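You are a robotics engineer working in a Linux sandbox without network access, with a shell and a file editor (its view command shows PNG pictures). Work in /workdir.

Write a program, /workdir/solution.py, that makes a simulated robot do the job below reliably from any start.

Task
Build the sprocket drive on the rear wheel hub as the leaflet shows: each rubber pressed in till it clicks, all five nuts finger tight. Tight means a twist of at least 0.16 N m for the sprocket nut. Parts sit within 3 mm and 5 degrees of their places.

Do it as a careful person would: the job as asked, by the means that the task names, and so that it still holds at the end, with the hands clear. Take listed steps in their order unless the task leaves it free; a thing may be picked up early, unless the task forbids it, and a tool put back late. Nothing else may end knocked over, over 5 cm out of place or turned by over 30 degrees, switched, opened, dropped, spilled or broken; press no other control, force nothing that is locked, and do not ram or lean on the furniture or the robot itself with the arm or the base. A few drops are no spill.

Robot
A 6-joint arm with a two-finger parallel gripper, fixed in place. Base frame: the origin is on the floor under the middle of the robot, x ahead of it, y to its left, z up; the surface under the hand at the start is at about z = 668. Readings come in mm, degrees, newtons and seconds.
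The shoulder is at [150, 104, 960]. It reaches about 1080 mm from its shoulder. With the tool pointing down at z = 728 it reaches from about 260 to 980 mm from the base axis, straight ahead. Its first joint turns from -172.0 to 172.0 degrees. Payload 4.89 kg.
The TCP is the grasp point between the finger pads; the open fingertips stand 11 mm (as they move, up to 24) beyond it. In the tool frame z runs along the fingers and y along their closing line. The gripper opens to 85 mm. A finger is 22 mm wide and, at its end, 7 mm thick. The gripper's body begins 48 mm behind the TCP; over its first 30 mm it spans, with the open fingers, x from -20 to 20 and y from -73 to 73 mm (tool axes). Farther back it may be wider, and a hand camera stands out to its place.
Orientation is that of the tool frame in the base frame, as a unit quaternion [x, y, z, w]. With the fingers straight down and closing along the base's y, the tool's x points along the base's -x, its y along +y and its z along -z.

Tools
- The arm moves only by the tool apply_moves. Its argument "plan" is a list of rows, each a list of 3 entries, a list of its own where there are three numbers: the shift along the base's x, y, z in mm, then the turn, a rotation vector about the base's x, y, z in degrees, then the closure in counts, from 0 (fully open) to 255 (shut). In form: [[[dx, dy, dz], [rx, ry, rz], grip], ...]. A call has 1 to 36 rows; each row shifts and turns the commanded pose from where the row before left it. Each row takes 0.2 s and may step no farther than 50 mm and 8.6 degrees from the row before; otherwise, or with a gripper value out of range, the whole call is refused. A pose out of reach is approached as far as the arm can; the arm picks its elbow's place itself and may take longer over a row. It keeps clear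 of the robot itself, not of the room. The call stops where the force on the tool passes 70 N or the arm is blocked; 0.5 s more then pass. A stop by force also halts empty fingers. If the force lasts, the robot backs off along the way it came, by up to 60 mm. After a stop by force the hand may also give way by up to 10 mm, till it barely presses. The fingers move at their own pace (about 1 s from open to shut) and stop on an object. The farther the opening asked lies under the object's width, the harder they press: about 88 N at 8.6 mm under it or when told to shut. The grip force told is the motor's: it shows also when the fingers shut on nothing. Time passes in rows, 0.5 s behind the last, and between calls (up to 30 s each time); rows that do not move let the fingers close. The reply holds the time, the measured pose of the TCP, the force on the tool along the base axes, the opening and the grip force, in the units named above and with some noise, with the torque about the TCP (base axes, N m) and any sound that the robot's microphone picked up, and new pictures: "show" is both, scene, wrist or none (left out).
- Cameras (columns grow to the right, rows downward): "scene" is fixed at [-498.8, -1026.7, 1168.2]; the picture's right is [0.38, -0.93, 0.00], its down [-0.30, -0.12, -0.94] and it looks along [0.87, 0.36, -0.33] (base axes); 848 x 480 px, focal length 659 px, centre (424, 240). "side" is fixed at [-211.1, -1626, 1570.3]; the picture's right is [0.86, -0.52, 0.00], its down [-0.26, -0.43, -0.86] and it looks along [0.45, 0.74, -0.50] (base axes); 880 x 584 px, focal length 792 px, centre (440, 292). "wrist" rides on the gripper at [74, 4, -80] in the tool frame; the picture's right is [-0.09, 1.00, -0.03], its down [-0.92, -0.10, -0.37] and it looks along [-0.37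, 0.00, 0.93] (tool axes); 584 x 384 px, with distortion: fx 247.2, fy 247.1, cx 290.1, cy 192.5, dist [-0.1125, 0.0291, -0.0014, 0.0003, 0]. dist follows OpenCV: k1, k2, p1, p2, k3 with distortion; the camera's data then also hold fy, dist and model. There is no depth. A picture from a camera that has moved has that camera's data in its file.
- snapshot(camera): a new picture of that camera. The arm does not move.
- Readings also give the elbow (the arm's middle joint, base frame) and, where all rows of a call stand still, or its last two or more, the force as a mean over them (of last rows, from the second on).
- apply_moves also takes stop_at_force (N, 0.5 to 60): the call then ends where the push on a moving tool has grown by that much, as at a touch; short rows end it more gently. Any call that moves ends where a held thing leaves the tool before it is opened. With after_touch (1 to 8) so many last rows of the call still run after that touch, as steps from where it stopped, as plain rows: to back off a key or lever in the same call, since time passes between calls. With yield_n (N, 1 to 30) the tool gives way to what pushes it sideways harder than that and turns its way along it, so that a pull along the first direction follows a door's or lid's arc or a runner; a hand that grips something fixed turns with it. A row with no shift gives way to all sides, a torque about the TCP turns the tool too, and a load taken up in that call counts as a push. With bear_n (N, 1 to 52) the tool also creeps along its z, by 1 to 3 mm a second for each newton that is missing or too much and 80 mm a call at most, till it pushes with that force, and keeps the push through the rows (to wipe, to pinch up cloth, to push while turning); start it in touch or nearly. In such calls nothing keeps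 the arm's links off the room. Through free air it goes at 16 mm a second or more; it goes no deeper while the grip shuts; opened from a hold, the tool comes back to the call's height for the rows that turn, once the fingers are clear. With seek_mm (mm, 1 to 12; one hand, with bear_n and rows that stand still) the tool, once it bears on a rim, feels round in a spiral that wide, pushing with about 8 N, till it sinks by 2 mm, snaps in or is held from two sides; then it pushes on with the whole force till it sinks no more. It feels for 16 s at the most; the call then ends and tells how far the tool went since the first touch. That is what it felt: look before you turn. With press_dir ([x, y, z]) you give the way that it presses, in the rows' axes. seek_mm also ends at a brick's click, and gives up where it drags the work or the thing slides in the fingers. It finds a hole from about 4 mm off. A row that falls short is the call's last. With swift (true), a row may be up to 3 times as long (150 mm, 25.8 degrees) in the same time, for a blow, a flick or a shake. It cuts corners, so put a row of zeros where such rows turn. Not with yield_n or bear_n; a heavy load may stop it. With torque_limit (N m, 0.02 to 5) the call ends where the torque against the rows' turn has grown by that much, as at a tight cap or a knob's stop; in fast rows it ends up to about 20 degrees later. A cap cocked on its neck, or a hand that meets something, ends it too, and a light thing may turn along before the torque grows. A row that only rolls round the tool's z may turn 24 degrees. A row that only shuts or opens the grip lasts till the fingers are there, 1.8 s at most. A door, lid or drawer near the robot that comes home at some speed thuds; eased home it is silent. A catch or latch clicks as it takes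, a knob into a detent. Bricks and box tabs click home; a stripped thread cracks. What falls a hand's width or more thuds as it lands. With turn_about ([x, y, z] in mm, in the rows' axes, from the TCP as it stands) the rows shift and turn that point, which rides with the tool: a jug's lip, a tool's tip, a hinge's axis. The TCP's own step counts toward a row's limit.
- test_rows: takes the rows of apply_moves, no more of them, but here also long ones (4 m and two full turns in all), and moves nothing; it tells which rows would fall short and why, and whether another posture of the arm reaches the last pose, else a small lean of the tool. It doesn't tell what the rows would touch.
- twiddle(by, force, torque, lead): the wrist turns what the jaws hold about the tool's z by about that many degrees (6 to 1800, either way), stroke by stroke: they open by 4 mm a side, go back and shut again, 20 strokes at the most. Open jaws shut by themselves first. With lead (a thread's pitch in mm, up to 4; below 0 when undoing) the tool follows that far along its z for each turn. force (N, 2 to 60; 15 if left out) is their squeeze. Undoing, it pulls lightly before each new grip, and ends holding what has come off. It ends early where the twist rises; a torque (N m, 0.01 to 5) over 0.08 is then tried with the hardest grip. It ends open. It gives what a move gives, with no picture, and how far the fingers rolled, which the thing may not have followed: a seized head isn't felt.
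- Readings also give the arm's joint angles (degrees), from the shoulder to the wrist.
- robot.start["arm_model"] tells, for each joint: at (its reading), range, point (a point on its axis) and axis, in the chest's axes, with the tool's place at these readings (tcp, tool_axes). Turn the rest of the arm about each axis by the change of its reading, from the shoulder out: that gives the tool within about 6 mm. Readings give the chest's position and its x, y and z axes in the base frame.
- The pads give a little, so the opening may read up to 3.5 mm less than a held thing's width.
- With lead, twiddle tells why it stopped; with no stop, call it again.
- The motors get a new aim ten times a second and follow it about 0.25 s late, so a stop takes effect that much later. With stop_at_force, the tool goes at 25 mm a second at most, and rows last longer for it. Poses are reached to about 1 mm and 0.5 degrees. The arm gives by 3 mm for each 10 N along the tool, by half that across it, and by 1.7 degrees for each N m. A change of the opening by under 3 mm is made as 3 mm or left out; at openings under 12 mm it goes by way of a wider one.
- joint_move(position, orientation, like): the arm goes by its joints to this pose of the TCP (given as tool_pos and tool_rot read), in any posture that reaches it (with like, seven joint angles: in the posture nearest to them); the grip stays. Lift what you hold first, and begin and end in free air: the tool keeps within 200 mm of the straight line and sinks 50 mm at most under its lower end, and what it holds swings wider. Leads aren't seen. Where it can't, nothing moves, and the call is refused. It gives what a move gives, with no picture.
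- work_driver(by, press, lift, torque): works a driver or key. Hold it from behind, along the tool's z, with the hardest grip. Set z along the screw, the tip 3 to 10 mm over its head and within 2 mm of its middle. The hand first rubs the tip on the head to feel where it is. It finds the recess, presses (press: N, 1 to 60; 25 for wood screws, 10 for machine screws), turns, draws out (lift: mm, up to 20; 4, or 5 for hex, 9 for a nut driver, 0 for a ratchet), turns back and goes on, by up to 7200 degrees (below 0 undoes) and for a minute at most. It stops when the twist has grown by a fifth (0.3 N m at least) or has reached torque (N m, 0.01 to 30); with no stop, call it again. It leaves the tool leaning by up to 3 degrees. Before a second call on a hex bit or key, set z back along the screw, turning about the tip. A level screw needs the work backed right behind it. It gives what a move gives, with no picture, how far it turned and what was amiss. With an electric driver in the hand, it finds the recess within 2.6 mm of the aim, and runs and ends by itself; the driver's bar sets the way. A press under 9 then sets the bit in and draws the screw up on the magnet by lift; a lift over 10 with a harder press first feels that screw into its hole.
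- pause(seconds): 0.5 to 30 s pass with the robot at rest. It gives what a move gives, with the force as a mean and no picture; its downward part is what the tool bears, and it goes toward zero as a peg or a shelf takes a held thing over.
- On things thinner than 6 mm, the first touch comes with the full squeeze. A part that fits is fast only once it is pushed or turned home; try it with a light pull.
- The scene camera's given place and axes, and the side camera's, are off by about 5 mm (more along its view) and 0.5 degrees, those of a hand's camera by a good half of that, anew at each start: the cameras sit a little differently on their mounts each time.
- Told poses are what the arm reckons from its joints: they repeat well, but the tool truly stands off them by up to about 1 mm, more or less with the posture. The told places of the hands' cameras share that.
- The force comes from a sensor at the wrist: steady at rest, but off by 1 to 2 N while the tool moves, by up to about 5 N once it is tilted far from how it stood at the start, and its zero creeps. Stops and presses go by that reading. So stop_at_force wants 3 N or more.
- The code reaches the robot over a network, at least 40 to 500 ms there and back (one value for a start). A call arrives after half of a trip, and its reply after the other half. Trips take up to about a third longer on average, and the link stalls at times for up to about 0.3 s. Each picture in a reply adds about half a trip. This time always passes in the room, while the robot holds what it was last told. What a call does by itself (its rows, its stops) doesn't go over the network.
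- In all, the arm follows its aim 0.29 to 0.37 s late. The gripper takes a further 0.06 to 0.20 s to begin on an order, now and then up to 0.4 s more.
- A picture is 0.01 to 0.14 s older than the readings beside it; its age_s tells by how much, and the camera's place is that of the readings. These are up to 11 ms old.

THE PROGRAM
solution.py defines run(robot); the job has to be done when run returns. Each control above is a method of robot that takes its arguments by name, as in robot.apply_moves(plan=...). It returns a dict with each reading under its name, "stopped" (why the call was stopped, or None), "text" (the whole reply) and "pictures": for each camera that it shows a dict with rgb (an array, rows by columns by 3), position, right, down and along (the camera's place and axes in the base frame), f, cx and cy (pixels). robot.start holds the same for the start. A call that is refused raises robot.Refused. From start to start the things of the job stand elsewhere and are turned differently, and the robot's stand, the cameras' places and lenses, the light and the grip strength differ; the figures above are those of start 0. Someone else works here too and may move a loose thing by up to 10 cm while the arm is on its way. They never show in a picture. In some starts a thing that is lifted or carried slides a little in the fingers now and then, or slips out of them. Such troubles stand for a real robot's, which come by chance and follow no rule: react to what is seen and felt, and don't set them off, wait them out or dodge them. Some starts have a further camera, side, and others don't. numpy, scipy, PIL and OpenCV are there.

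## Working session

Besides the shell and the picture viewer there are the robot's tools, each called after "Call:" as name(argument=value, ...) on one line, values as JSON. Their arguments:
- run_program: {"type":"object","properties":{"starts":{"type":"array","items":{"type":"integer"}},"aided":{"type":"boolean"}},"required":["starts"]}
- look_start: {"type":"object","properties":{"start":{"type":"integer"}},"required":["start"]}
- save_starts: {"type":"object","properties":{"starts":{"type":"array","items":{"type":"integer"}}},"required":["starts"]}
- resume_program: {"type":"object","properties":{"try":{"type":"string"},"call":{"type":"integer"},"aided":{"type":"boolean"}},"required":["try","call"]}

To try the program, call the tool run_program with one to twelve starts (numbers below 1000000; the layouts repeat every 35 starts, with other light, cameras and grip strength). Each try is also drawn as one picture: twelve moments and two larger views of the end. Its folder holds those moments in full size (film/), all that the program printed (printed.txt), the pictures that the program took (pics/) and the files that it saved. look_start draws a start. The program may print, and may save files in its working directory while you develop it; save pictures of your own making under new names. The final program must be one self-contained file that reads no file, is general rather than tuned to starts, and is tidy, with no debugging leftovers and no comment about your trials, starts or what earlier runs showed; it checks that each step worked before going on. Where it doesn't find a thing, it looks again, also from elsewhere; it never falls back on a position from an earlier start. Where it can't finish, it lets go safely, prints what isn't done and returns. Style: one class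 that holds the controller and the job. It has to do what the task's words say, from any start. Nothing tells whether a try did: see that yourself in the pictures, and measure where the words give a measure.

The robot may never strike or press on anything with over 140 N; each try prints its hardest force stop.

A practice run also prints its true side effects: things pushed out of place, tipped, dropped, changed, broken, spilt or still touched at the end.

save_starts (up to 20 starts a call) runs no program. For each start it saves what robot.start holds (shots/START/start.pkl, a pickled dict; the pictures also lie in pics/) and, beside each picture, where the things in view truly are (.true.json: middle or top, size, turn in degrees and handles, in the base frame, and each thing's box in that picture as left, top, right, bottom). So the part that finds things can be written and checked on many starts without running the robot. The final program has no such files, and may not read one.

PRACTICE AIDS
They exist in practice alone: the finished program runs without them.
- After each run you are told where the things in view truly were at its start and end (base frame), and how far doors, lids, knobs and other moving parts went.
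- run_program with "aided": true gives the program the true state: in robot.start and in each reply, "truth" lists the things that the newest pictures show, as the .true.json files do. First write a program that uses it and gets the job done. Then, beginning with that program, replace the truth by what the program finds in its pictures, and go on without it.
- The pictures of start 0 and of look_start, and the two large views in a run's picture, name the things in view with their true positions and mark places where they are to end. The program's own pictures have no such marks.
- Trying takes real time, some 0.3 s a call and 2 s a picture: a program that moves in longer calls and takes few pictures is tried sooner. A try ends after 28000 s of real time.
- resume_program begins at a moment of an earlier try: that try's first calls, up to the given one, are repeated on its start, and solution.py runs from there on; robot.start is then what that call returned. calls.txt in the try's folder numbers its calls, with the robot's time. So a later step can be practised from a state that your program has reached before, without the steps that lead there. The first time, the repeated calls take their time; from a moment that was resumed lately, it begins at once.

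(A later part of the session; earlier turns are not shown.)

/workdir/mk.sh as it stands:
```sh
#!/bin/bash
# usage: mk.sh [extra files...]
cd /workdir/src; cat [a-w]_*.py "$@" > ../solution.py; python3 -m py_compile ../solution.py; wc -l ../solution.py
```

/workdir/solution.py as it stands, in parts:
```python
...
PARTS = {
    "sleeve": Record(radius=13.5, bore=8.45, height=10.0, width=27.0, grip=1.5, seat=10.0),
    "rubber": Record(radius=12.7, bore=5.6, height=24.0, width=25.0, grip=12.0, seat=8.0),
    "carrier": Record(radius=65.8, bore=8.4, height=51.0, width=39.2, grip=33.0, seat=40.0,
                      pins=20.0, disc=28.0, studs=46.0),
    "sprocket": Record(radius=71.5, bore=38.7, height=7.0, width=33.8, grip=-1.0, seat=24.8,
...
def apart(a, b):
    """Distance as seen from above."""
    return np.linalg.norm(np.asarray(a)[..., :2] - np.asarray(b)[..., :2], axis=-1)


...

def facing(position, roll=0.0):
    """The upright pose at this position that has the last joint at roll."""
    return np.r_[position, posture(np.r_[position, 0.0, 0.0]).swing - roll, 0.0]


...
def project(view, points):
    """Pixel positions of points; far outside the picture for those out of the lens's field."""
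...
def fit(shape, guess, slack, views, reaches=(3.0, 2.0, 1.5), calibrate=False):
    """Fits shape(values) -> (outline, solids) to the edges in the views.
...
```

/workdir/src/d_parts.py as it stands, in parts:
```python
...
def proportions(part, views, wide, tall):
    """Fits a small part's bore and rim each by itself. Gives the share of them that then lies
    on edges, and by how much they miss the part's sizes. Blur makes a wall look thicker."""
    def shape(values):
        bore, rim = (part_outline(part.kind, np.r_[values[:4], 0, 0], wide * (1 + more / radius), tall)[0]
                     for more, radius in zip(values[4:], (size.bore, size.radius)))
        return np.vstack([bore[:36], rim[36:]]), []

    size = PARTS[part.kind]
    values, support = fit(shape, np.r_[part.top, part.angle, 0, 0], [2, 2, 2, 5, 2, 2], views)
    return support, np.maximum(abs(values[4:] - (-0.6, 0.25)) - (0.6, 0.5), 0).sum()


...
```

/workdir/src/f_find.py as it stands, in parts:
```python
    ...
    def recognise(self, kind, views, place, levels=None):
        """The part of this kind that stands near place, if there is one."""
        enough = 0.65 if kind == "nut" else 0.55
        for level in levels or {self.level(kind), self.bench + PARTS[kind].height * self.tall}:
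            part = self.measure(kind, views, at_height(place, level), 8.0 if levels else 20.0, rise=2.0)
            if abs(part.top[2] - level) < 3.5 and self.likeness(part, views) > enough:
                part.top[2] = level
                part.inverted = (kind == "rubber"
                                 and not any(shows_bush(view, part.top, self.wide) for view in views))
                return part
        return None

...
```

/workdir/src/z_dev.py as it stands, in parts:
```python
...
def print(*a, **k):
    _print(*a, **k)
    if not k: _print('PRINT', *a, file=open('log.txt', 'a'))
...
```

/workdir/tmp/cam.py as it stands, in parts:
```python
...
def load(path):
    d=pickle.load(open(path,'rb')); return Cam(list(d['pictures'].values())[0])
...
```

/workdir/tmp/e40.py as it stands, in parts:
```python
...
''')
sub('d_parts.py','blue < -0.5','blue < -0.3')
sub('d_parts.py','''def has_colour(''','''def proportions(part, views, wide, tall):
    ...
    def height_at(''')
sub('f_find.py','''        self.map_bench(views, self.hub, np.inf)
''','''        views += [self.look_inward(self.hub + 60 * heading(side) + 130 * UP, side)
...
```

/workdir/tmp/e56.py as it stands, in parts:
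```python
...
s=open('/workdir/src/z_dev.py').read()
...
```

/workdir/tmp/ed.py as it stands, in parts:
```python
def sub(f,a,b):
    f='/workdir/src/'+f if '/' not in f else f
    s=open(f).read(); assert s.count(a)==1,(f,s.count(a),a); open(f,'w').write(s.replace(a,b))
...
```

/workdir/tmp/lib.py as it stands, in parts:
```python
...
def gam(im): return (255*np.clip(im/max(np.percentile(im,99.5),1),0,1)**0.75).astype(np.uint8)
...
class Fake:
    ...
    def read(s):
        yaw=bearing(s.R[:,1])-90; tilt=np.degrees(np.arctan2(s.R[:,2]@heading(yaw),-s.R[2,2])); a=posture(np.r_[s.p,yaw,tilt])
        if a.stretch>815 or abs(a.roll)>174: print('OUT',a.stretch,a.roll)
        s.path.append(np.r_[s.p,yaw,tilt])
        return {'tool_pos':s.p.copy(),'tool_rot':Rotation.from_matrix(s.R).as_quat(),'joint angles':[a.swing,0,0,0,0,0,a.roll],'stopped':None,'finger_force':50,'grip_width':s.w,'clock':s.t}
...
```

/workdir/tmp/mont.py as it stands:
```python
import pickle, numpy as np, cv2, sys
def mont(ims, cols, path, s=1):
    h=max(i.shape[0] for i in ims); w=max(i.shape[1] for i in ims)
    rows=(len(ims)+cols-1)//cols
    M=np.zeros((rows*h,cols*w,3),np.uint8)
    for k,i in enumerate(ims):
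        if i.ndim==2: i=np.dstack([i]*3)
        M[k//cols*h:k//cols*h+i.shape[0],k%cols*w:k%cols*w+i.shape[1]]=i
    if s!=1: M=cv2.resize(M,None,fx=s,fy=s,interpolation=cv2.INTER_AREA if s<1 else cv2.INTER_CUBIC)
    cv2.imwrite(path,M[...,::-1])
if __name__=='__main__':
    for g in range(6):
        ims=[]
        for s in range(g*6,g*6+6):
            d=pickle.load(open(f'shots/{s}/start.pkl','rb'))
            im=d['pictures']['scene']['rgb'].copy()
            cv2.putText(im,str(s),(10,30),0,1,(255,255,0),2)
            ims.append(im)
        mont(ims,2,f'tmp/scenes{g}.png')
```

```bash
cd /workdir/tmp && cat ed.py && cat > e61.py <<'E'
def sub(f,a,b):
    p='/workdir/src/'+f; s=open(p).read(); assert s.count(a)==1,(f,a,s.count(a)); open(p,'w').write(s.replace(a,b))
sub('d_parts.py','''    size = PARTS[part.kind]
    values, support = fit(shape, np.r_[part.top, part.angle, 0, 0], [2, 2, 2, 5, 2, 2], views)
''','''    size, reaches = PARTS[part.kind], (2.0, 1.5, 1.5)    # short, or a faint rim is drawn to the bore
    values, support = fit(shape, np.r_[part.top, part.angle, 0, 0], [2, 2, 2, 5, 2, 2], views, reaches)
''')
sub('f_find.py','''        enough = 0.65 if kind == "nut" else 0.55
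''','''        may_be_gear = kind == "nut" and apart(place, self.hub) > 200
        enough = 0.65 if may_be_gear else 0.55
''')
E
python3 e61.py && cd .. && ./mk.sh && awk 'length>110{print FNR": "length}' solution.py; diff old/clean_030.py solution.py
```

```text
def sub(f,a,b):
    f='/workdir/src/'+f if '/' not in f else f
    s=open(f).read(); assert s.count(a)==1,(f,s.count(a),a); open(f,'w').write(s.replace(a,b))
def between(f,a,b,new):
    f='/workdir/src/'+f
    s=open(f).read(); i=s.index(a); j=s.index(b,i+1) if b else len(s); open(f,'w').write(s[:i]+new+s[j:])
1616 ../solution.py
515,516c515,516
<     size = PARTS[part.kind]
<     values, support = fit(shape, np.r_[part.top, part.angle, 0, 0], [2, 2, 2, 5, 2, 2], views)
---
>     size, reaches = PARTS[part.kind], (2.0, 1.5, 1.5)    # short, or a faint rim is drawn to the bore
>     values, support = fit(shape, np.r_[part.top, part.angle, 0, 0], [2, 2, 2, 5, 2, 2], views, reaches)
992c992,993
<         enough = 0.65 if kind == "nut" else 0.55
---
>         may_be_gear = kind == "nut" and apart(place, self.hub) > 200
>         enough = 0.65 if may_be_gear else 0.55
```

Call:
run_program(starts=[201,210,211,212,213,214,215,223])

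```text
start 201: the program ran to its end; ended at 1752 s after 791 calls; force stops 0; side effects: none; picture: runs/033_start201/film.png
truly, at the start (base frame, mm): distance sleeve middle [943.0, -46.0, 763.0], turned 18.0 degrees; sprocket carrier middle [686.0, 173.0, 784.0], turned 93.0 degrees; rear sprocket middle [938.0, -193.0, 774.0], turned 145.0 degrees; wheel spacer middle [564.0, 34.0, 765.0], turned 109.0 degrees; cush rubber middle [666.0, -186.0, 770.0], turned -164.0 degrees; cush rubber middle [776.0, 66.0, 770.0], turned 166.0 degrees; cush rubber middle [519.0, 231.0, 770.0], turned 84.0 degrees; cush rubber middle [839.0, 192.0, 770.0], turned -43.0 degrees; cush rubber middle [547.0, -78.0, 770.0], turned 165.0 degrees; sprocket nut middle [780.0, -89.0, 763.0], turned -137.0 degrees; sprocket nut middle [890.0, -304.0, 763.0], turned -91.0 degrees; sprocket nut middle [750.0, -226.0, 763.0], turned -36.0 degrees; sprocket nut middle [706.0, -147.0, 763.0], turned 116.0 degrees; sprocket nut middle [854.0, -126.0, 763.0], turned -151.0 degrees; cylinder head leaflet middle [373.0, 457.0, 880.0], turned 128.0 degrees; knurled cover nut middle [654.0, 448.0, 873.0], turned 128.0 degrees
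truly, at the end (base frame, mm): distance sleeve middle [839.0, -18.0, 835.0], turned 11.0 degrees; sprocket carrier middle [839.0, -18.0, 845.0], turned 91.0 degrees; rear sprocket middle [839.0, -18.0, 853.0], turned 90.0 degrees; wheel spacer middle [839.0, -18.0, 880.0], turned 115.0 degrees; cush rubber middle [871.0, -40.0, 826.0], turned -72.0 degrees; cush rubber middle [800.0, -19.0, 826.0], turned 38.0 degrees; cush rubber middle [870.0, 6.0, 826.0], turned -19.0 degrees; cush rubber middle [828.0, -56.0, 826.0], turned -169.0 degrees; sprocket nut middle [853.0, 28.0, 862.0], turned 100.0 degrees; sprocket nut middle [855.0, -64.0, 862.0], turned 30.0 degrees; sprocket nut middle [799.0, 10.0, 862.0], turned -85.0 degrees; sprocket nut middle [887.0, -17.0, 862.0], turned 36.0 degrees; sprocket nut middle [800.0, -47.0, 862.0], turned -150.0 degrees; hub leaflet middle [1049.0, 129.0, 880.0], turned -52.0 degrees; sprocket rest middle [936.0, -194.0, 764.0], turned -22.0 degrees; third input gear middle [1080.0, -177.0, 763.0], turned -88.0 degrees
The sprocket drive is built.

start 210: the program ran to its end; ended at 1831 s after 829 calls; force stops 0; side effects: none; picture: runs/033_start210/film.png
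truly, at the start (base frame, mm): distance sleeve middle [207.0, -698.0, 673.0], turned -126.0 degrees; sprocket carrier middle [669.0, -439.0, 693.0], turned -74.0 degrees; rear sprocket middle [567.0, -895.0, 686.0], turned -111.0 degrees; wheel spacer middle [259.0, -903.0, 675.0], turned 136.0 degrees; cush rubber middle [381.0, -404.0, 680.0], turned 138.0 degrees; cush rubber middle [384.0, -623.0, 680.0], turned 77.0 degrees; cush rubber middle [424.0, -565.0, 680.0], turned -52.0 degrees; cush rubber middle [576.0, -526.0, 680.0], turned -135.0 degrees; cush rubber middle [285.0, -766.0, 680.0], turned -174.0 degrees; sprocket nut middle [381.0, -733.0, 674.0], turned 155.0 degrees; sprocket nut middle [245.0, -637.0, 674.0], turned -159.0 degrees; sprocket nut middle [363.0, -945.0, 674.0], turned 41.0 degrees; sprocket nut middle [315.0, -439.0, 674.0], turned 140.0 degrees; sprocket nut middle [303.0, -612.0, 674.0], turned -50.0 degrees
truly, at the end (base frame, mm): distance sleeve middle [524.0, -703.0, 739.0], turned -127.0 degrees; sprocket carrier middle [524.0, -703.0, 748.0], turned -101.0 degrees; rear sprocket middle [524.0, -704.0, 755.0], turned -173.0 degrees; wheel spacer middle [524.0, -703.0, 779.0], turned 117.0 degrees; cush rubber middle [484.0, -722.0, 730.0], turned 168.0 degrees; cush rubber middle [544.0, -664.0, 729.0], turned 152.0 degrees; cush rubber middle [493.0, -672.0, 729.0], turned 103.0 degrees; cush rubber middle [530.0, -747.0, 730.0], turned 147.0 degrees; cush rubber middle [567.0, -711.0, 730.0], turned -172.0 degrees; sprocket nut middle [498.0, -751.0, 763.0], turned -71.0 degrees; sprocket nut middle [573.0, -680.0, 763.0], turned 56.0 degrees; sprocket nut middle [561.0, -742.0, 763.0], turned 122.0 degrees;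 sprocket nut middle [517.0, -649.0, 763.0], turned 124.0 degrees; sprocket nut middle [470.0, -693.0, 763.0], turned 179.0 degrees; sprocket rest middle [566.0, -894.0, 675.0], turned -121.0 degrees; hub leaflet middle [767.0, -837.0, 790.0], turned -100.0 degrees
Trying again: the sleeve is no longer where it was.
Trying again: the nut slipped out of the fingers.
Trying again: the nut slipped out of the fingers.
The sprocket drive is built.

start 211: the program ran to its end; ended at 1802 s after 850 calls; force stops 0; side effects: none; picture: runs/033_start211/film.png
truly, at the start (base frame, mm): distance sleeve middle [632.0, 461.0, 743.0], turned -175.0 degrees; sprocket carrier middle [269.0, 774.0, 764.0], turned -37.0 degrees; rear sprocket middle [744.0, 698.0, 756.0], turned 11.0 degrees; wheel spacer middle [763.0, 490.0, 745.0], turned -47.0 degrees; cush rubber middle [359.0, 719.0, 750.0], turned 126.0 degrees; cush rubber middle [557.0, 595.0, 750.0], turned -72.0 degrees; cush rubber middle [640.0, 571.0, 750.0], turned -61.0 degrees; cush rubber middle [576.0, 523.0, 750.0], turned -120.0 degrees; cush rubber middle [281.0, 549.0, 750.0], turned -162.0 degrees; sprocket nut middle [567.0, 785.0, 743.0], turned 93.0 degrees; sprocket nut middle [409.0, 629.0, 743.0], turned 125.0 degrees; sprocket nut middle [441.0, 542.0, 743.0], turned -71.0 degrees; sprocket nut middle [377.0, 608.0, 743.0], turned 95.0 degrees; sprocket nut middle [539.0, 531.0, 743.0], turned 130.0 degrees; cylinder head leaflet middle [-111.0, 645.0, 858.0], turned 124.0 degrees
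truly, at the end (base frame, mm): distance sleeve middle [548.0, 699.0, 813.0], turned -173.0 degrees; sprocket carrier middle [548.0, 699.0, 823.0], turned -3.0 degrees; rear sprocket middle [548.0, 700.0, 830.0], turned -4.0 degrees; wheel spacer middle [548.0, 699.0, 856.0], turned -94.0 degrees; cush rubber middle [587.0, 710.0, 804.0], turned 47.0 degrees; cush rubber middle [550.0, 739.0, 804.0], turned -60.0 degrees; cush rubber middle [523.0, 668.0, 804.0], turned -81.0 degrees; cush rubber middle [510.0, 713.0, 804.0], turned -75.0 degrees; cush rubber middle [570.0, 666.0, 804.0], turned -118.0 degrees; sprocket nut middle [521.0, 741.0, 839.0], turned -44.0 degrees; sprocket nut middle [594.0, 681.0, 839.0], turned -111.0 degrees; sprocket nut middle [500.0, 687.0, 839.0], turned 135.0 degrees; sprocket nut middle [545.0, 650.0, 839.0], turned -52.0 degrees; sprocket nut middle [580.0, 737.0, 839.0], turned 108.0 degrees; hub leaflet middle [588.0, 959.0, 858.0], turned -10.0 degrees; sprocket rest middle [744.0, 698.0, 745.0], turned 5.0 degrees
The sprocket drive is built.

start 212: the program ran to its end; ended at 1607 s after 707 calls; force stops 0; side effects: none; picture: runs/033_start212/film.png
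truly, at the start (base frame, mm): distance sleeve middle [435.0, -769.0, 777.0], turned -57.0 degrees; sprocket carrier middle [614.0, -397.0, 798.0], turned -92.0 degrees; rear sprocket middle [603.0, -821.0, 789.0], turned -149.0 degrees; wheel spacer middle [370.0, -652.0, 779.0], turned -83.0 degrees; cush rubber middle [310.0, -571.0, 785.0], turned -60.0 degrees; cush rubber middle [398.0, -380.0, 785.0], turned 44.0 degrees; cush rubber middle [673.0, -523.0, 785.0], turned -115.0 degrees; cush rubber middle [403.0, -612.0, 785.0], turned 125.0 degrees; cush rubber middle [513.0, -323.0, 785.0], turned -151.0 degrees; sprocket nut middle [507.0, -492.0, 778.0], turned -111.0 degrees; sprocket nut middle [295.0, -717.0, 778.0], turned -159.0 degrees; sprocket nut middle [620.0, -707.0, 778.0], turned -109.0 degrees; sprocket nut middle [309.0, -677.0, 778.0], turned -102.0 degrees; sprocket nut middle [378.0, -839.0, 778.0], turned 76.0 degrees
truly, at the end (base frame, mm): distance sleeve middle [554.0, -596.0, 847.0], turned -63.0 degrees; sprocket carrier middle [554.0, -596.0, 856.0], turned -97.0 degrees; rear sprocket middle [553.0, -595.0, 863.0], turned -169.0 degrees; wheel spacer middle [553.0, -596.0, 889.0], turned -85.0 degrees; cush rubber middle [562.0, -639.0, 838.0], turned 44.0 degrees; cush rubber middle [521.0, -566.0, 838.0], turned 170.0 degrees; cush rubber middle [572.0, -556.0, 838.0], turned -23.0 degrees; cush rubber middle [515.0, -617.0, 838.0], turned -21.0 degrees; cush rubber middle [597.0, -601.0, 838.0], turned -137.0 degrees; sprocket nut middle [530.0, -645.0, 873.0], turned 2.0 degrees; sprocket nut middle [500.0, -589.0, 873.0], turned -2.0 degrees; sprocket nut middle [544.0, -542.0, 873.0], turned -177.0 degrees; sprocket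 nut middle [601.0, -570.0, 873.0], turned 8.0 degrees; sprocket nut middle [593.0, -633.0, 873.0], turned -180.0 degrees; hub leaflet middle [804.0, -608.0, 900.0], turned -98.0 degrees; sprocket rest middle [583.0, -817.0, 779.0], turned -84.0 degrees
The sprocket drive is built.

start 213: the program ran to its end; ended at 1795 s after 825 calls; force stops 0; side effects: none; picture: runs/033_start213/film.png
truly, at the start (base frame, mm): distance sleeve middle [518.0, -111.0, 813.0], turned 57.0 degrees; sprocket carrier middle [756.0, 283.0, 836.0], turned 144.0 degrees; rear sprocket middle [798.0, -201.0, 827.0], turned -116.0 degrees; wheel spacer middle [504.0, -55.0, 815.0], turned 177.0 degrees; cush rubber middle [575.0, 15.0, 821.0], turned 56.0 degrees; cush rubber middle [515.0, 158.0, 821.0], turned 171.0 degrees; cush rubber middle [616.0, 452.0, 821.0], turned 16.0 degrees; cush rubber middle [615.0, 275.0, 821.0], turned 93.0 degrees; cush rubber middle [389.0, 102.0, 821.0], turned -6.0 degrees; sprocket nut middle [501.0, 88.0, 814.0], turned -44.0 degrees; sprocket nut middle [591.0, -168.0, 814.0], turned -137.0 degrees; sprocket nut middle [542.0, -210.0, 814.0], turned -171.0 degrees; sprocket nut middle [830.0, -36.0, 814.0], turned -56.0 degrees; sprocket nut middle [580.0, 131.0, 814.0], turned 43.0 degrees; second input gear middle [562.0, -408.0, 814.0], turned -72.0 degrees; fourth output gear middle [632.0, -396.0, 814.0], turned -88.0 degrees
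truly, at the end (base frame, mm): distance sleeve middle [713.0, 9.0, 888.0], turned 51.0 degrees; sprocket carrier middle [713.0, 9.0, 899.0], turned 131.0 degrees; rear sprocket middle [714.0, 9.0, 906.0], turned -85.0 degrees; wheel spacer middle [713.0, 10.0, 935.0], turned 175.0 degrees; cush rubber middle [756.0, 14.0, 878.0], turned 47.0 degrees; cush rubber middle [722.0, 52.0, 878.0], turned 168.0 degrees; cush rubber middle [680.0, -20.0, 878.0], turned -42.0 degrees; cush rubber middle [730.0, -31.0, 878.0], turned 116.0 degrees; cush rubber middle [675.0, 32.0, 878.0], turned -84.0 degrees; sprocket nut middle [660.0, 5.0, 916.0], turned 125.0 degrees; sprocket nut middle [692.0, 59.0, 916.0], turned 70.0 degrees; sprocket nut middle [701.0, -43.0, 916.0], turned 66.0 degrees; sprocket nut middle [760.0, -18.0, 916.0], turned -176.0 degrees; sprocket nut middle [754.0, 45.0, 916.0], turned 74.0 degrees; hub leaflet middle [991.0, -87.0, 957.0], turned -87.0 degrees; sprocket rest middle [797.0, -225.0, 815.0], turned -80.0 degrees
A nut had slackened; going round once more.
Trying again: the spacer is no longer where it was.
The sprocket drive is built.

start 214: the program ran to its end; ended at 1890 s after 776 calls; force stops 0; side effects: none; picture: runs/033_start214/film.png
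truly, at the start (base frame, mm): distance sleeve middle [595.0, -607.0, 685.0], turned -89.0 degrees; sprocket carrier middle [685.0, -194.0, 703.0], turned 127.0 degrees; rear sprocket middle [714.0, -563.0, 695.0], turned -113.0 degrees; wheel spacer middle [582.0, -474.0, 687.0], turned 130.0 degrees; cush rubber middle [477.0, -357.0, 691.0], turned 102.0 degrees; cush rubber middle [605.0, -85.0, 691.0], turned -47.0 degrees; cush rubber middle [466.0, -411.0, 691.0], turned 67.0 degrees; cush rubber middle [529.0, -450.0, 691.0], turned -30.0 degrees; cush rubber middle [348.0, -205.0, 691.0], turned 59.0 degrees; sprocket nut middle [772.0, -306.0, 685.0], turned 53.0 degrees; sprocket nut middle [510.0, -613.0, 685.0], turned -45.0 degrees; sprocket nut middle [577.0, -311.0, 685.0], turned -70.0 degrees; sprocket nut middle [483.0, -589.0, 685.0], turned 135.0 degrees; sprocket nut middle [783.0, -409.0, 685.0], turned -45.0 degrees
truly, at the end (base frame, mm): distance sleeve middle [661.0, -398.0, 743.0], turned -92.0 degrees; sprocket carrier middle [661.0, -398.0, 751.0], turned 128.0 degrees; rear sprocket middle [661.0, -398.0, 757.0], turned -159.0 degrees; wheel spacer middle [662.0, -398.0, 779.0], turned 134.0 degrees; cush rubber middle [671.0, -362.0, 735.0], turned 164.0 degrees; cush rubber middle [633.0, -421.0, 735.0], turned -5.0 degrees; cush rubber middle [675.0, -432.0, 735.0], turned 147.0 degrees; cush rubber middle [698.0, -396.0, 735.0], turned -49.0 degrees; cush rubber middle [630.0, -378.0, 735.0], turned 41.0 degrees; sprocket nut middle [645.0, -355.0, 765.0], turned -176.0 degrees; sprocket nut middle [649.0, -442.0, 765.0], turned -55.0 degrees; sprocket nut middle [616.0, -400.0, 765.0], turned 2.0 degrees; sprocket nut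 middle [697.0, -369.0, 765.0], turned -174.0 degrees; sprocket nut middle [699.0, -423.0, 765.0], turned -55.0 degrees; sprocket rest middle [710.0, -565.0, 687.0], turned -88.0 degrees; hub leaflet middle [935.0, -490.0, 798.0], turned -86.0 degrees
The sprocket drive is built.

start 215: the program ran to its end; ended at 1881 s after 770 calls; force stops 0; side effects: none; picture: runs/033_start215/film.png
truly, at the start (base frame, mm): distance sleeve middle [483.0, -474.0, 784.0], turned -130.0 degrees; sprocket carrier middle [693.0, -134.0, 805.0], turned 61.0 degrees; rear sprocket middle [649.0, -516.0, 798.0], turned 131.0 degrees; wheel spacer middle [574.0, -159.0, 786.0], turned 56.0 degrees; cush rubber middle [715.0, 26.0, 791.0], turned 78.0 degrees; cush rubber middle [635.0, 94.0, 791.0], turned 95.0 degrees; cush rubber middle [471.0, -148.0, 791.0], turned 118.0 degrees; cush rubber middle [442.0, -87.0, 791.0], turned -120.0 degrees; cush rubber middle [530.0, -449.0, 791.0], turned 125.0 degrees; sprocket nut middle [791.0, -305.0, 785.0], turned -59.0 degrees; sprocket nut middle [431.0, -372.0, 785.0], turned 127.0 degrees; sprocket nut middle [497.0, -546.0, 785.0], turned 141.0 degrees; sprocket nut middle [473.0, -321.0, 785.0], turned 75.0 degrees; sprocket nut middle [322.0, -386.0, 785.0], turned -97.0 degrees; second input gear middle [454.0, -585.0, 786.0], turned -72.0 degrees
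truly, at the end (base frame, mm): distance sleeve middle [659.0, -304.0, 852.0], turned -130.0 degrees; sprocket carrier middle [659.0, -304.0, 862.0], turned 44.0 degrees; rear sprocket middle [658.0, -305.0, 869.0], turned 116.0 degrees; wheel spacer middle [658.0, -304.0, 895.0], turned 56.0 degrees; cush rubber middle [624.0, -270.0, 843.0], turned 90.0 degrees; cush rubber middle [680.0, -261.0, 843.0], turned 132.0 degrees; cush rubber middle [706.0, -312.0, 843.0], turned -148.0 degrees; cush rubber middle [615.0, -326.0, 843.0], turned 135.0 degrees; sprocket nut middle [650.0, -245.0, 878.0], turned -168.0 degrees; sprocket nut middle [631.0, -357.0, 878.0], turned 8.0 degrees; sprocket nut middle [712.0, -278.0, 878.0], turned 18.0 degrees; sprocket nut middle [600.0, -294.0, 878.0], turned -115.0 degrees; sprocket nut middle [700.0, -347.0, 878.0], turned 10.0 degrees; hub leaflet middle [952.0, -321.0, 919.0], turned -99.0 degrees; sprocket rest middle [659.0, -524.0, 787.0], turned -113.0 degrees; second input gear middle [454.0, -585.0, 786.0], turned -72.0 degrees
The sprocket drive is built.

start 223: the program ran to its end; ended at 1890 s after 815 calls; force stops 0; side effects: none; picture: runs/033_start223/film.png
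truly, at the start (base frame, mm): distance sleeve middle [367.0, -580.0, 778.0], turned -45.0 degrees; sprocket carrier middle [552.0, -792.0, 801.0], turned 158.0 degrees; rear sprocket middle [231.0, -740.0, 791.0], turned 31.0 degrees; wheel spacer middle [296.0, -488.0, 781.0], turned -172.0 degrees; cush rubber middle [438.0, -508.0, 786.0], turned -79.0 degrees; cush rubber middle [627.0, -686.0, 786.0], turned -133.0 degrees; cush rubber middle [522.0, -689.0, 786.0], turned -25.0 degrees; cush rubber middle [538.0, -426.0, 786.0], turned -17.0 degrees; cush rubber middle [664.0, -583.0, 786.0], turned -150.0 degrees; sprocket nut middle [441.0, -642.0, 779.0], turned 60.0 degrees; sprocket nut middle [406.0, -687.0, 779.0], turned 54.0 degrees; sprocket nut middle [582.0, -642.0, 779.0], turned 17.0 degrees; sprocket nut middle [279.0, -843.0, 779.0], turned -18.0 degrees; sprocket nut middle [178.0, -588.0, 779.0], turned -129.0 degrees
truly, at the end (base frame, mm): distance sleeve middle [409.0, -774.0, 854.0], turned -41.0 degrees; sprocket carrier middle [409.0, -774.0, 865.0], turned 175.0 degrees; rear sprocket middle [409.0, -775.0, 872.0], turned -42.0 degrees; wheel spacer middle [409.0, -774.0, 901.0], turned -172.0 degrees; cush rubber middle [368.0, -784.0, 844.0], turned -76.0 degrees; cush rubber middle [436.0, -742.0, 844.0], turned -138.0 degrees; cush rubber middle [387.0, -739.0, 844.0], turned 8.0 degrees; cush rubber middle [448.0, -790.0, 844.0], turned -50.0 degrees; cush rubber middle [406.0, -816.0, 844.0], turned 105.0 degrees; sprocket nut middle [375.0, -813.0, 882.0], turned 129.0 degrees; sprocket nut middle [414.0, -723.0, 882.0], turned -45.0 degrees; sprocket nut middle [459.0, -763.0, 882.0], turned -107.0 degrees; sprocket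 nut middle [362.0, -754.0, 882.0], turned -115.0 degrees; sprocket nut middle [435.0, -819.0, 882.0], turned 44.0 degrees; sprocket rest middle [236.0, -728.0, 780.0], turned 178.0 degrees; hub leaflet middle [479.0, -1040.0, 920.0], turned 176.0 degrees
The sprocket drive is built.
```

```bash
cd /workdir && cp solution.py old/clean_033.py
```

```text
(no output)
```

Call:
run_program(starts=[231,232,234,237,239,244,252,256])

```text
start 231: the program ran to its end; ended at 1747 s after 789 calls; force stops 0; side effects: none; picture: runs/034_start231/film.png
truly, at the start (base frame, mm): distance sleeve middle [813.0, 302.0, 776.0], turned -11.0 degrees; sprocket carrier middle [282.0, 652.0, 798.0], turned 71.0 degrees; rear sprocket middle [899.0, 354.0, 790.0], turned 61.0 degrees; wheel spacer middle [689.0, 312.0, 779.0], turned -140.0 degrees; cush rubber middle [607.0, 436.0, 784.0], turned -34.0 degrees; cush rubber middle [326.0, 432.0, 784.0], turned -131.0 degrees; cush rubber middle [575.0, 550.0, 784.0], turned 96.0 degrees; cush rubber middle [504.0, 734.0, 784.0], turned 20.0 degrees; cush rubber middle [534.0, 446.0, 784.0], turned -158.0 degrees; sprocket nut middle [552.0, 243.0, 777.0], turned 4.0 degrees; sprocket nut middle [781.0, 373.0, 777.0], turned 153.0 degrees; sprocket nut middle [503.0, 521.0, 777.0], turned 87.0 degrees; sprocket nut middle [635.0, 317.0, 777.0], turned 41.0 degrees; sprocket nut middle [678.0, 385.0, 777.0], turned -176.0 degrees; second input gear middle [783.0, 105.0, 778.0], turned -91.0 degrees
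truly, at the end (base frame, mm): distance sleeve middle [711.0, 501.0, 847.0], turned -17.0 degrees; sprocket carrier middle [711.0, 501.0, 857.0], turned 94.0 degrees; rear sprocket middle [710.0, 500.0, 864.0], turned 95.0 degrees; wheel spacer middle [711.0, 500.0, 890.0], turned -142.0 degrees; cush rubber middle [693.0, 540.0, 838.0], turned 41.0 degrees; cush rubber middle [667.0, 497.0, 838.0], turned -63.0 degrees; cush rubber middle [743.0, 529.0, 838.0], turned 95.0 degrees; cush rubber middle [748.0, 479.0, 838.0], turned 47.0 degrees; cush rubber middle [701.0, 458.0, 838.0], turned 180.0 degrees; sprocket nut middle [731.0, 451.0, 873.0], turned -25.0 degrees; sprocket nut middle [665.0, 529.0, 873.0], turned 99.0 degrees; sprocket nut middle [723.0, 553.0, 873.0], turned -137.0 degrees; sprocket nut middle [764.0, 505.0, 873.0], turned -82.0 degrees; sprocket nut middle [670.0, 466.0, 873.0], turned 101.0 degrees; hub leaflet middle [788.0, 744.0, 912.0], turned -33.0 degrees; sprocket rest middle [899.0, 354.0, 779.0], turned -62.0 degrees
The sprocket drive is built.

start 232: the program ran to its end; ended at 1957 s after 799 calls; force stops 0; side effects: none; picture: runs/034_start232/film.png
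truly, at the start (base frame, mm): distance sleeve middle [831.0, 406.0, 801.0], turned -83.0 degrees; sprocket carrier middle [399.0, 705.0, 821.0], turned 6.0 degrees; rear sprocket middle [761.0, 678.0, 814.0], turned 0.0 degrees; wheel spacer middle [557.0, 429.0, 803.0], turned 98.0 degrees; cush rubber middle [307.0, 565.0, 808.0], turned -117.0 degrees; cush rubber middle [567.0, 740.0, 808.0], turned 169.0 degrees; cush rubber middle [433.0, 570.0, 808.0], turned 20.0 degrees; cush rubber middle [372.0, 507.0, 808.0], turned -43.0 degrees; cush rubber middle [504.0, 448.0, 808.0], turned -14.0 degrees; sprocket nut middle [794.0, 351.0, 801.0], turned 47.0 degrees; sprocket nut middle [479.0, 521.0, 801.0], turned -151.0 degrees; sprocket nut middle [651.0, 371.0, 801.0], turned 61.0 degrees; sprocket nut middle [727.0, 452.0, 801.0], turned -97.0 degrees; sprocket nut middle [584.0, 307.0, 801.0], turned -40.0 degrees
truly, at the end (base frame, mm): distance sleeve middle [592.0, 604.0, 868.0], turned -53.0 degrees; sprocket carrier middle [592.0, 604.0, 877.0], turned -5.0 degrees; rear sprocket middle [592.0, 604.0, 884.0], turned -5.0 degrees; wheel spacer middle [592.0, 604.0, 909.0], turned 99.0 degrees; cush rubber middle [615.0, 566.0, 859.0], turned 136.0 degrees; cush rubber middle [595.0, 648.0, 859.0], turned 178.0 degrees; cush rubber middle [635.0, 615.0, 859.0], turned -44.0 degrees; cush rubber middle [551.0, 621.0, 859.0], turned 7.0 degrees; cush rubber middle [563.0, 570.0, 859.0], turned -72.0 degrees; sprocket nut middle [587.0, 550.0, 893.0], turned 160.0 degrees; sprocket nut middle [628.0, 645.0, 893.0], turned 46.0 degrees; sprocket nut middle [564.0, 651.0, 893.0], turned -10.0 degrees; sprocket nut middle [539.0, 592.0, 893.0], turned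 -8.0 degrees; sprocket nut middle [642.0, 583.0, 893.0], turned 43.0 degrees; sprocket rest middle [761.0, 675.0, 803.0], turned -3.0 degrees; hub leaflet middle [603.0, 895.0, 935.0], turned -7.0 degrees
Trying again: the sleeve is no longer where it was.
Trying again: the rubber slipped out of the fingers.
The sprocket drive is built.

start 234: the program ran to its end; ended at 2140 s after 861 calls; force stops 0; side effects: none; picture: runs/034_start234/film.png
truly, at the start (base frame, mm): distance sleeve middle [668.0, -650.0, 737.0], turned 105.0 degrees; sprocket carrier middle [751.0, -220.0, 758.0], turned -49.0 degrees; rear sprocket middle [864.0, -627.0, 751.0], turned -33.0 degrees; wheel spacer middle [574.0, -689.0, 739.0], turned 15.0 degrees; cush rubber middle [598.0, -298.0, 744.0], turned -5.0 degrees; cush rubber middle [724.0, -337.0, 744.0], turned -70.0 degrees; cush rubber middle [698.0, -371.0, 744.0], turned 112.0 degrees; cush rubber middle [380.0, -372.0, 744.0], turned -160.0 degrees; cush rubber middle [551.0, -584.0, 744.0], turned 28.0 degrees; sprocket nut middle [573.0, -422.0, 738.0], turned -152.0 degrees; sprocket nut middle [641.0, -720.0, 738.0], turned -20.0 degrees; sprocket nut middle [599.0, -459.0, 738.0], turned 7.0 degrees; sprocket nut middle [898.0, -421.0, 738.0], turned -45.0 degrees; sprocket nut middle [692.0, -621.0, 738.0], turned -81.0 degrees
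truly, at the end (base frame, mm): distance sleeve middle [761.0, -474.0, 808.0], turned 111.0 degrees; sprocket carrier middle [761.0, -474.0, 818.0], turned -81.0 degrees; rear sprocket middle [761.0, -474.0, 825.0], turned 63.0 degrees; wheel spacer middle [761.0, -474.0, 852.0], turned 17.0 degrees; cush rubber middle [725.0, -456.0, 799.0], turned -56.0 degrees; cush rubber middle [800.0, -467.0, 799.0], turned -54.0 degrees; cush rubber middle [733.0, -503.0, 799.0], turned 44.0 degrees; cush rubber middle [780.0, -509.0, 799.0], turned -57.0 degrees; cush rubber middle [766.0, -434.0, 799.0], turned 91.0 degrees; sprocket nut middle [796.0, -438.0, 834.0], turned -82.0 degrees; sprocket nut middle [754.0, -523.0, 834.0], turned 158.0 degrees; sprocket nut middle [712.0, -482.0, 834.0], turned -24.0 degrees; sprocket nut middle [805.0, -496.0, 834.0], turned -20.0 degrees; sprocket nut middle [738.0, -430.0, 834.0], turned -86.0 degrees; hub leaflet middle [1010.0, -400.0, 867.0], turned -79.0 degrees; sprocket rest middle [858.0, -649.0, 739.0], turned -68.0 degrees
The sprocket drive is built.

start 237: the program ran to its end; ended at 1808 s after 753 calls; force stops 0; side effects: none; picture: runs/034_start237/film.png
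truly, at the start (base frame, mm): distance sleeve middle [551.0, -428.0, 770.0], turned 70.0 degrees; sprocket carrier middle [634.0, -83.0, 791.0], turned 150.0 degrees; rear sprocket middle [689.0, -525.0, 782.0], turned -67.0 degrees; wheel spacer middle [785.0, -346.0, 772.0], turned -179.0 degrees; cush rubber middle [422.0, -22.0, 777.0], turned 163.0 degrees; cush rubber middle [454.0, -111.0, 777.0], turned 48.0 degrees; cush rubber middle [754.0, -194.0, 777.0], turned -73.0 degrees; cush rubber middle [397.0, -302.0, 777.0], turned 115.0 degrees; cush rubber middle [479.0, -168.0, 777.0], turned -148.0 degrees; sprocket nut middle [419.0, -451.0, 771.0], turned -25.0 degrees; sprocket nut middle [478.0, -460.0, 771.0], turned 1.0 degrees; sprocket nut middle [530.0, -349.0, 771.0], turned 112.0 degrees; sprocket nut middle [607.0, -242.0, 771.0], turned -81.0 degrees; sprocket nut middle [577.0, -315.0, 771.0], turned -132.0 degrees
truly, at the end (base frame, mm): distance sleeve middle [684.0, -366.0, 841.0], turned 74.0 degrees; sprocket carrier middle [684.0, -366.0, 851.0], turned 134.0 degrees; rear sprocket middle [684.0, -366.0, 858.0], turned -82.0 degrees; wheel spacer middle [684.0, -366.0, 885.0], turned 138.0 degrees; cush rubber middle [690.0, -325.0, 831.0], turned -155.0 degrees; cush rubber middle [703.0, -403.0, 831.0], turned -47.0 degrees; cush rubber middle [725.0, -359.0, 831.0], turned -88.0 degrees; cush rubber middle [654.0, -395.0, 831.0], turned 137.0 degrees; cush rubber middle [647.0, -347.0, 831.0], turned -44.0 degrees; sprocket nut middle [675.0, -416.0, 867.0], turned 145.0 degrees; sprocket nut middle [661.0, -320.0, 867.0], turned 147.0 degrees; sprocket nut middle [729.0, -389.0, 867.0], turned -153.0 degrees; sprocket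 nut middle [720.0, -330.0, 867.0], turned -33.0 degrees; sprocket nut middle [633.0, -373.0, 867.0], turned 18.0 degrees; hub leaflet middle [935.0, -437.0, 910.0], turned -80.0 degrees; sprocket rest middle [711.0, -531.0, 772.0], turned -56.0 degrees
Trying again: the nut is no longer where it was.
Trying again: the nut slipped out of the fingers.
The sprocket drive is built.

start 239: the program ran to its end; ended at 1714 s after 795 calls; force stops 0; side effects: none; picture: runs/034_start239/film.png
truly, at the start (base frame, mm): distance sleeve middle [691.0, -498.0, 793.0], turned 89.0 degrees; sprocket carrier middle [866.0, 25.0, 815.0], turned -1.0 degrees; rear sprocket middle [887.0, -426.0, 806.0], turned 81.0 degrees; wheel spacer middle [569.0, -253.0, 795.0], turned -142.0 degrees; cush rubber middle [696.0, -209.0, 801.0], turned 70.0 degrees; cush rubber middle [638.0, -50.0, 801.0], turned 179.0 degrees; cush rubber middle [597.0, 96.0, 801.0], turned 96.0 degrees; cush rubber middle [764.0, -84.0, 801.0], turned 163.0 degrees; cush rubber middle [679.0, -147.0, 801.0], turned -34.0 degrees; sprocket nut middle [702.0, -34.0, 794.0], turned 150.0 degrees; sprocket nut middle [641.0, -257.0, 794.0], turned -21.0 degrees; sprocket nut middle [692.0, -317.0, 794.0], turned -161.0 degrees; sprocket nut middle [726.0, -138.0, 794.0], turned -155.0 degrees; sprocket nut middle [624.0, -476.0, 794.0], turned 152.0 degrees
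truly, at the end (base frame, mm): distance sleeve middle [832.0, -233.0, 867.0], turned 83.0 degrees; sprocket carrier middle [832.0, -233.0, 877.0], turned -11.0 degrees; rear sprocket middle [832.0, -233.0, 885.0], turned 62.0 degrees; wheel spacer middle [833.0, -233.0, 912.0], turned -139.0 degrees; cush rubber middle [840.0, -191.0, 857.0], turned -41.0 degrees; cush rubber middle [801.0, -263.0, 857.0], turned 168.0 degrees; cush rubber middle [794.0, -213.0, 857.0], turned 1.0 degrees; cush rubber middle [875.0, -227.0, 857.0], turned -23.0 degrees; cush rubber middle [851.0, -272.0, 857.0], turned 68.0 degrees; sprocket nut middle [809.0, -185.0, 894.0], turned 4.0 degrees; sprocket nut middle [871.0, -197.0, 894.0], turned 64.0 degrees; sprocket nut middle [780.0, -240.0, 894.0], turned 59.0 degrees; sprocket nut middle [879.0, -259.0, 894.0], turned 179.0 degrees; sprocket nut middle [823.0, -286.0, 894.0], turned 179.0 degrees; sprocket rest middle [910.0, -411.0, 795.0], turned -76.0 degrees; hub leaflet middle [1091.0, -105.0, 914.0], turned -77.0 degrees
The sprocket drive is built.

start 244: the program ran to its end; ended at 1758 s after 766 calls; force stops 0; side effects: none; picture: runs/034_start244/film.png
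truly, at the start (base frame, mm): distance sleeve middle [712.0, 268.0, 821.0], turned 40.0 degrees; sprocket carrier middle [433.0, 732.0, 842.0], turned -80.0 degrees; rear sprocket middle [854.0, 678.0, 832.0], turned -128.0 degrees; wheel spacer middle [301.0, 455.0, 823.0], turned -86.0 degrees; cush rubber middle [455.0, 574.0, 828.0], turned -50.0 degrees; cush rubber middle [406.0, 306.0, 828.0], turned -103.0 degrees; cush rubber middle [660.0, 358.0, 828.0], turned 158.0 degrees; cush rubber middle [650.0, 460.0, 828.0], turned 112.0 degrees; cush rubber middle [435.0, 440.0, 828.0], turned -145.0 degrees; sprocket nut middle [742.0, 527.0, 821.0], turned 91.0 degrees; sprocket nut middle [761.0, 448.0, 821.0], turned 129.0 degrees; sprocket nut middle [458.0, 402.0, 821.0], turned 128.0 degrees; sprocket nut middle [541.0, 378.0, 821.0], turned 141.0 degrees; sprocket nut middle [485.0, 506.0, 821.0], turned -35.0 degrees
truly, at the end (base frame, mm): distance sleeve middle [643.0, 613.0, 890.0], turned 40.0 degrees; sprocket carrier middle [643.0, 613.0, 900.0], turned -83.0 degrees; rear sprocket middle [642.0, 613.0, 907.0], turned -154.0 degrees; wheel spacer middle [643.0, 613.0, 933.0], turned -81.0 degrees; cush rubber middle [690.0, 620.0, 881.0], turned 22.0 degrees; cush rubber middle [664.0, 570.0, 881.0], turned -83.0 degrees; cush rubber middle [651.0, 660.0, 881.0], turned 168.0 degrees; cush rubber middle [600.0, 635.0, 881.0], turned 138.0 degrees; cush rubber middle [608.0, 580.0, 881.0], turned -180.0 degrees; sprocket nut middle [695.0, 585.0, 916.0], turned -83.0 degrees; sprocket nut middle [686.0, 654.0, 916.0], turned 140.0 degrees; sprocket nut middle [632.0, 555.0, 916.0], turned -24.0 degrees; sprocket nut middle [584.0, 605.0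, 916.0], turned -18.0 degrees; sprocket nut middle [617.0, 667.0, 916.0], turned 163.0 degrees; sprocket rest middle [862.0, 657.0, 822.0], turned -14.0 degrees; hub leaflet middle [626.0, 955.0, 942.0], turned -8.0 degrees
Trying again: the sleeve is no longer where it was.
The sprocket drive is built.

start 252: the program ran to its end; ended at 2410 s after 979 calls; force stops 0; side effects: none; picture: runs/034_start252/film.png
truly, at the start (base frame, mm): distance sleeve middle [583.0, -706.0, 722.0], turned -56.0 degrees; sprocket carrier middle [700.0, -219.0, 744.0], turned 177.0 degrees; rear sprocket middle [866.0, -573.0, 735.0], turned 17.0 degrees; wheel spacer middle [571.0, -318.0, 724.0], turned -27.0 degrees; cush rubber middle [448.0, -230.0, 730.0], turned -105.0 degrees; cush rubber middle [598.0, -372.0, 730.0], turned 70.0 degrees; cush rubber middle [839.0, -349.0, 730.0], turned -55.0 degrees; cush rubber middle [573.0, -105.0, 730.0], turned -4.0 degrees; cush rubber middle [632.0, -557.0, 730.0], turned -84.0 degrees; sprocket nut middle [522.0, -380.0, 722.0], turned -62.0 degrees; sprocket nut middle [596.0, -435.0, 722.0], turned -176.0 degrees; sprocket nut middle [558.0, -29.0, 722.0], turned 28.0 degrees; sprocket nut middle [471.0, -440.0, 722.0], turned 60.0 degrees; sprocket nut middle [868.0, -384.0, 722.0], turned 82.0 degrees
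truly, at the end (base frame, mm): distance sleeve middle [736.0, -413.0, 797.0], turned -51.0 degrees; sprocket carrier middle [736.0, -413.0, 808.0], turned -147.0 degrees; rear sprocket middle [736.0, -413.0, 815.0], turned 69.0 degrees; wheel spacer middle [736.0, -413.0, 844.0], turned -25.0 degrees; cush rubber middle [761.0, -452.0, 787.0], turned -14.0 degrees; cush rubber middle [780.0, -401.0, 787.0], turned 106.0 degrees; cush rubber middle [707.0, -449.0, 787.0], turned -37.0 degrees; cush rubber middle [693.0, -396.0, 787.0], turned -38.0 degrees; cush rubber middle [738.0, -367.0, 787.0], turned -15.0 degrees; sprocket nut middle [789.0, -433.0, 825.0], turned 95.0 degrees; sprocket nut middle [681.0, -428.0, 825.0], turned 35.0 degrees; sprocket nut middle [733.0, -470.0, 825.0], turned -27.0 degrees; sprocket nut middle [705.0, -366.0, 825.0], turned -28.0 degrees; sprocket nut middle [771.0, -369.0, 825.0], turned -81.0 degrees; sprocket rest middle [846.0, -581.0, 724.0], turned -103.0 degrees; hub leaflet middle [993.0, -284.0, 849.0], turned -75.0 degrees
Trying again: the fingers did not close on the nut.
Trying again: the nut slipped out of the fingers.
Trying again: the nut slipped out of the fingers.
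A nut had slackened; going round once more.
A nut had slackened; going round once more.
The sprocket drive is built.

start 256: the program ran to its end; ended at 1773 s after 814 calls; force stops 0; side effects: none; picture: runs/034_start256/film.png
truly, at the start (base frame, mm): distance sleeve middle [516.0, 461.0, 785.0], turned 28.0 degrees; sprocket carrier middle [512.0, 835.0, 809.0], turned -123.0 degrees; rear sprocket middle [714.0, 457.0, 798.0], turned 118.0 degrees; wheel spacer middle [392.0, 559.0, 788.0], turned -43.0 degrees; cush rubber middle [323.0, 562.0, 793.0], turned -16.0 degrees; cush rubber middle [527.0, 528.0, 793.0], turned -130.0 degrees; cush rubber middle [633.0, 340.0, 793.0], turned -143.0 degrees; cush rubber middle [415.0, 477.0, 793.0], turned 167.0 degrees; cush rubber middle [329.0, 759.0, 793.0], turned 71.0 degrees; sprocket nut middle [407.0, 422.0, 786.0], turned 50.0 degrees; sprocket nut middle [398.0, 626.0, 786.0], turned -63.0 degrees; sprocket nut middle [536.0, 342.0, 786.0], turned -47.0 degrees; sprocket nut middle [820.0, 390.0, 786.0], turned -53.0 degrees; sprocket nut middle [454.0, 434.0, 786.0], turned -172.0 degrees
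truly, at the end (base frame, mm): distance sleeve middle [612.0, 576.0, 864.0], turned 30.0 degrees; sprocket carrier middle [612.0, 576.0, 875.0], turned -125.0 degrees; rear sprocket middle [613.0, 576.0, 883.0], turned 91.0 degrees; wheel spacer middle [612.0, 576.0, 912.0], turned -45.0 degrees; cush rubber middle [597.0, 618.0, 853.0], turned -37.0 degrees; cush rubber middle [647.0, 603.0, 853.0], turned 157.0 degrees; cush rubber middle [600.0, 533.0, 853.0], turned -163.0 degrees; cush rubber middle [568.0, 574.0, 853.0], turned 175.0 degrees; cush rubber middle [649.0, 551.0, 853.0], turned 87.0 degrees; sprocket nut middle [567.0, 607.0, 893.0], turned -141.0 degrees; sprocket nut middle [568.0, 543.0, 893.0], turned -83.0 degrees; sprocket nut middle [630.0, 524.0, 893.0], turned -30.0 degrees; sprocket nut middle [667.0, 577.0, 893.0], turned -143.0 degrees; sprocket nut middle [628.0, 628.0, 893.0], turned 40.0 degrees; sprocket rest middle [723.0, 452.0, 787.0], turned -72.0 degrees; hub leaflet middle [823.0, 809.0, 931.0], turned -49.0 degrees
Trying again: the fingers did not close on the rubber.
The sprocket drive is built.
```

```bash
cd /workdir; for r in runs/03[34]_*; do cmp -s $r/solution.py solution.py && echo "$r same file | slips $(grep -c slipped $r/printed.txt) | moved $(grep -c 'no longer' $r/printed.txt) | missed grips $(grep -c 'did not close' $r/printed.txt) | slack $(grep -c slackened $r/printed.txt) | $(tail -1 $r/printed.txt)"; done; grep -n -i -E "truth|debug|trial|open\(|pickle" solution.py; tail -4 solution.py; cd tmp && cat > t97.py <<'E'
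from lib import *
from PIL import Image
ims=[]
for r in sorted(glob.glob('/workdir/runs/03[34]_*')):
    im=np.array(Image.open(r+'/film.png').convert('RGB'))[600:,640:].copy(); im=cv2.resize(im,(400,250),interpolation=cv2.INTER_AREA)
    cv2.putText(im,r[-3:],(12,22),0,.7,(255,255,255),2); ims.append(im)
mont(ims,4,'m.png',1)
ims=[]
for r,hub in (('033_start201',[839,-18,832]),('033_start215',[659,-304,849])):
    P=np.array([hub],float); got=[]
    for f in sorted(glob.glob(f'/workdir/runs/{r}/pics/*wrist.json'),key=lambda f:int(os.path.basename(f).split('_')[0])):
        j=json.load(open(f)); n=int(os.path.basename(f).split('_')[0])
        if not 215<n<345 or not os.path.exists(f[:-4]+'png'): continue
        v=Record(position=np.array(j['position']),axes=np.array([j[k] for k in('right','down','along')]),dist=j['dist'],focal=np.array([j['f'],j['fy']]),middle=np.array([j['cx'],j['cy']]))
        p=project(v,P)[0].astype(int); h=int(85*j['f']/np.linalg.norm(v.position-P[0]))
        if not(30<p[0]<554 and 30<p[1]<330): continue
        im=np.pad(np.array(Image.open(f[:-4]+'png').convert('RGB')),((h,h),(h,h),(0,0)))[p[1]:p[1]+2*h,p[0]:p[0]+2*h]
        im=cv2.resize(gam(im.astype(float)),(200,200)); cv2.putText(im,f'{r[-3:]} #{n}',(3,15),0,.5,(255,255,0),1); got.append(im)
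    ims+=got
print(len(ims))
if ims: mont(ims,7,'m2.png',1)
E
python3 t97.py
```

```text
runs/033_start201 same file | slips 0 | moved 0 | missed grips 0 | slack 0 | The sprocket drive is built.
runs/033_start210 same file | slips 2 | moved 1 | missed grips 0 | slack 0 | The sprocket drive is built.
runs/033_start211 same file | slips 0 | moved 0 | missed grips 0 | slack 0 | The sprocket drive is built.
runs/033_start212 same file | slips 0 | moved 0 | missed grips 0 | slack 0 | The sprocket drive is built.
runs/033_start213 same file | slips 0 | moved 1 | missed grips 0 | slack 1 | The sprocket drive is built.
runs/033_start214 same file | slips 0 | moved 0 | missed grips 0 | slack 0 | The sprocket drive is built.
runs/033_start215 same file | slips 0 | moved 0 | missed grips 0 | slack 0 | The sprocket drive is built.
runs/033_start223 same file | slips 0 | moved 0 | missed grips 0 | slack 0 | The sprocket drive is built.
runs/034_start231 same file | slips 0 | moved 0 | missed grips 0 | slack 0 | The sprocket drive is built.
runs/034_start232 same file | slips 1 | moved 1 | missed grips 0 | slack 0 | The sprocket drive is built.
runs/034_start234 same file | slips 0 | moved 0 | missed grips 0 | slack 0 | The sprocket drive is built.
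runs/034_start237 same file | slips 1 | moved 1 | missed grips 0 | slack 0 | The sprocket drive is built.
runs/034_start239 same file | slips 0 | moved 0 | missed grips 0 | slack 0 | The sprocket drive is built.
runs/034_start244 same file | slips 0 | moved 1 | missed grips 0 | slack 0 | The sprocket drive is built.
runs/034_start252 same file | slips 2 | moved 0 | missed grips 1 | slack 2 | The sprocket drive is built.
runs/034_start256 same file | slips 0 | moved 0 | missed grips 1 | slack 0 | The sprocket drive is built.


def run(robot):
    SprocketDrive(robot).work()
16
```

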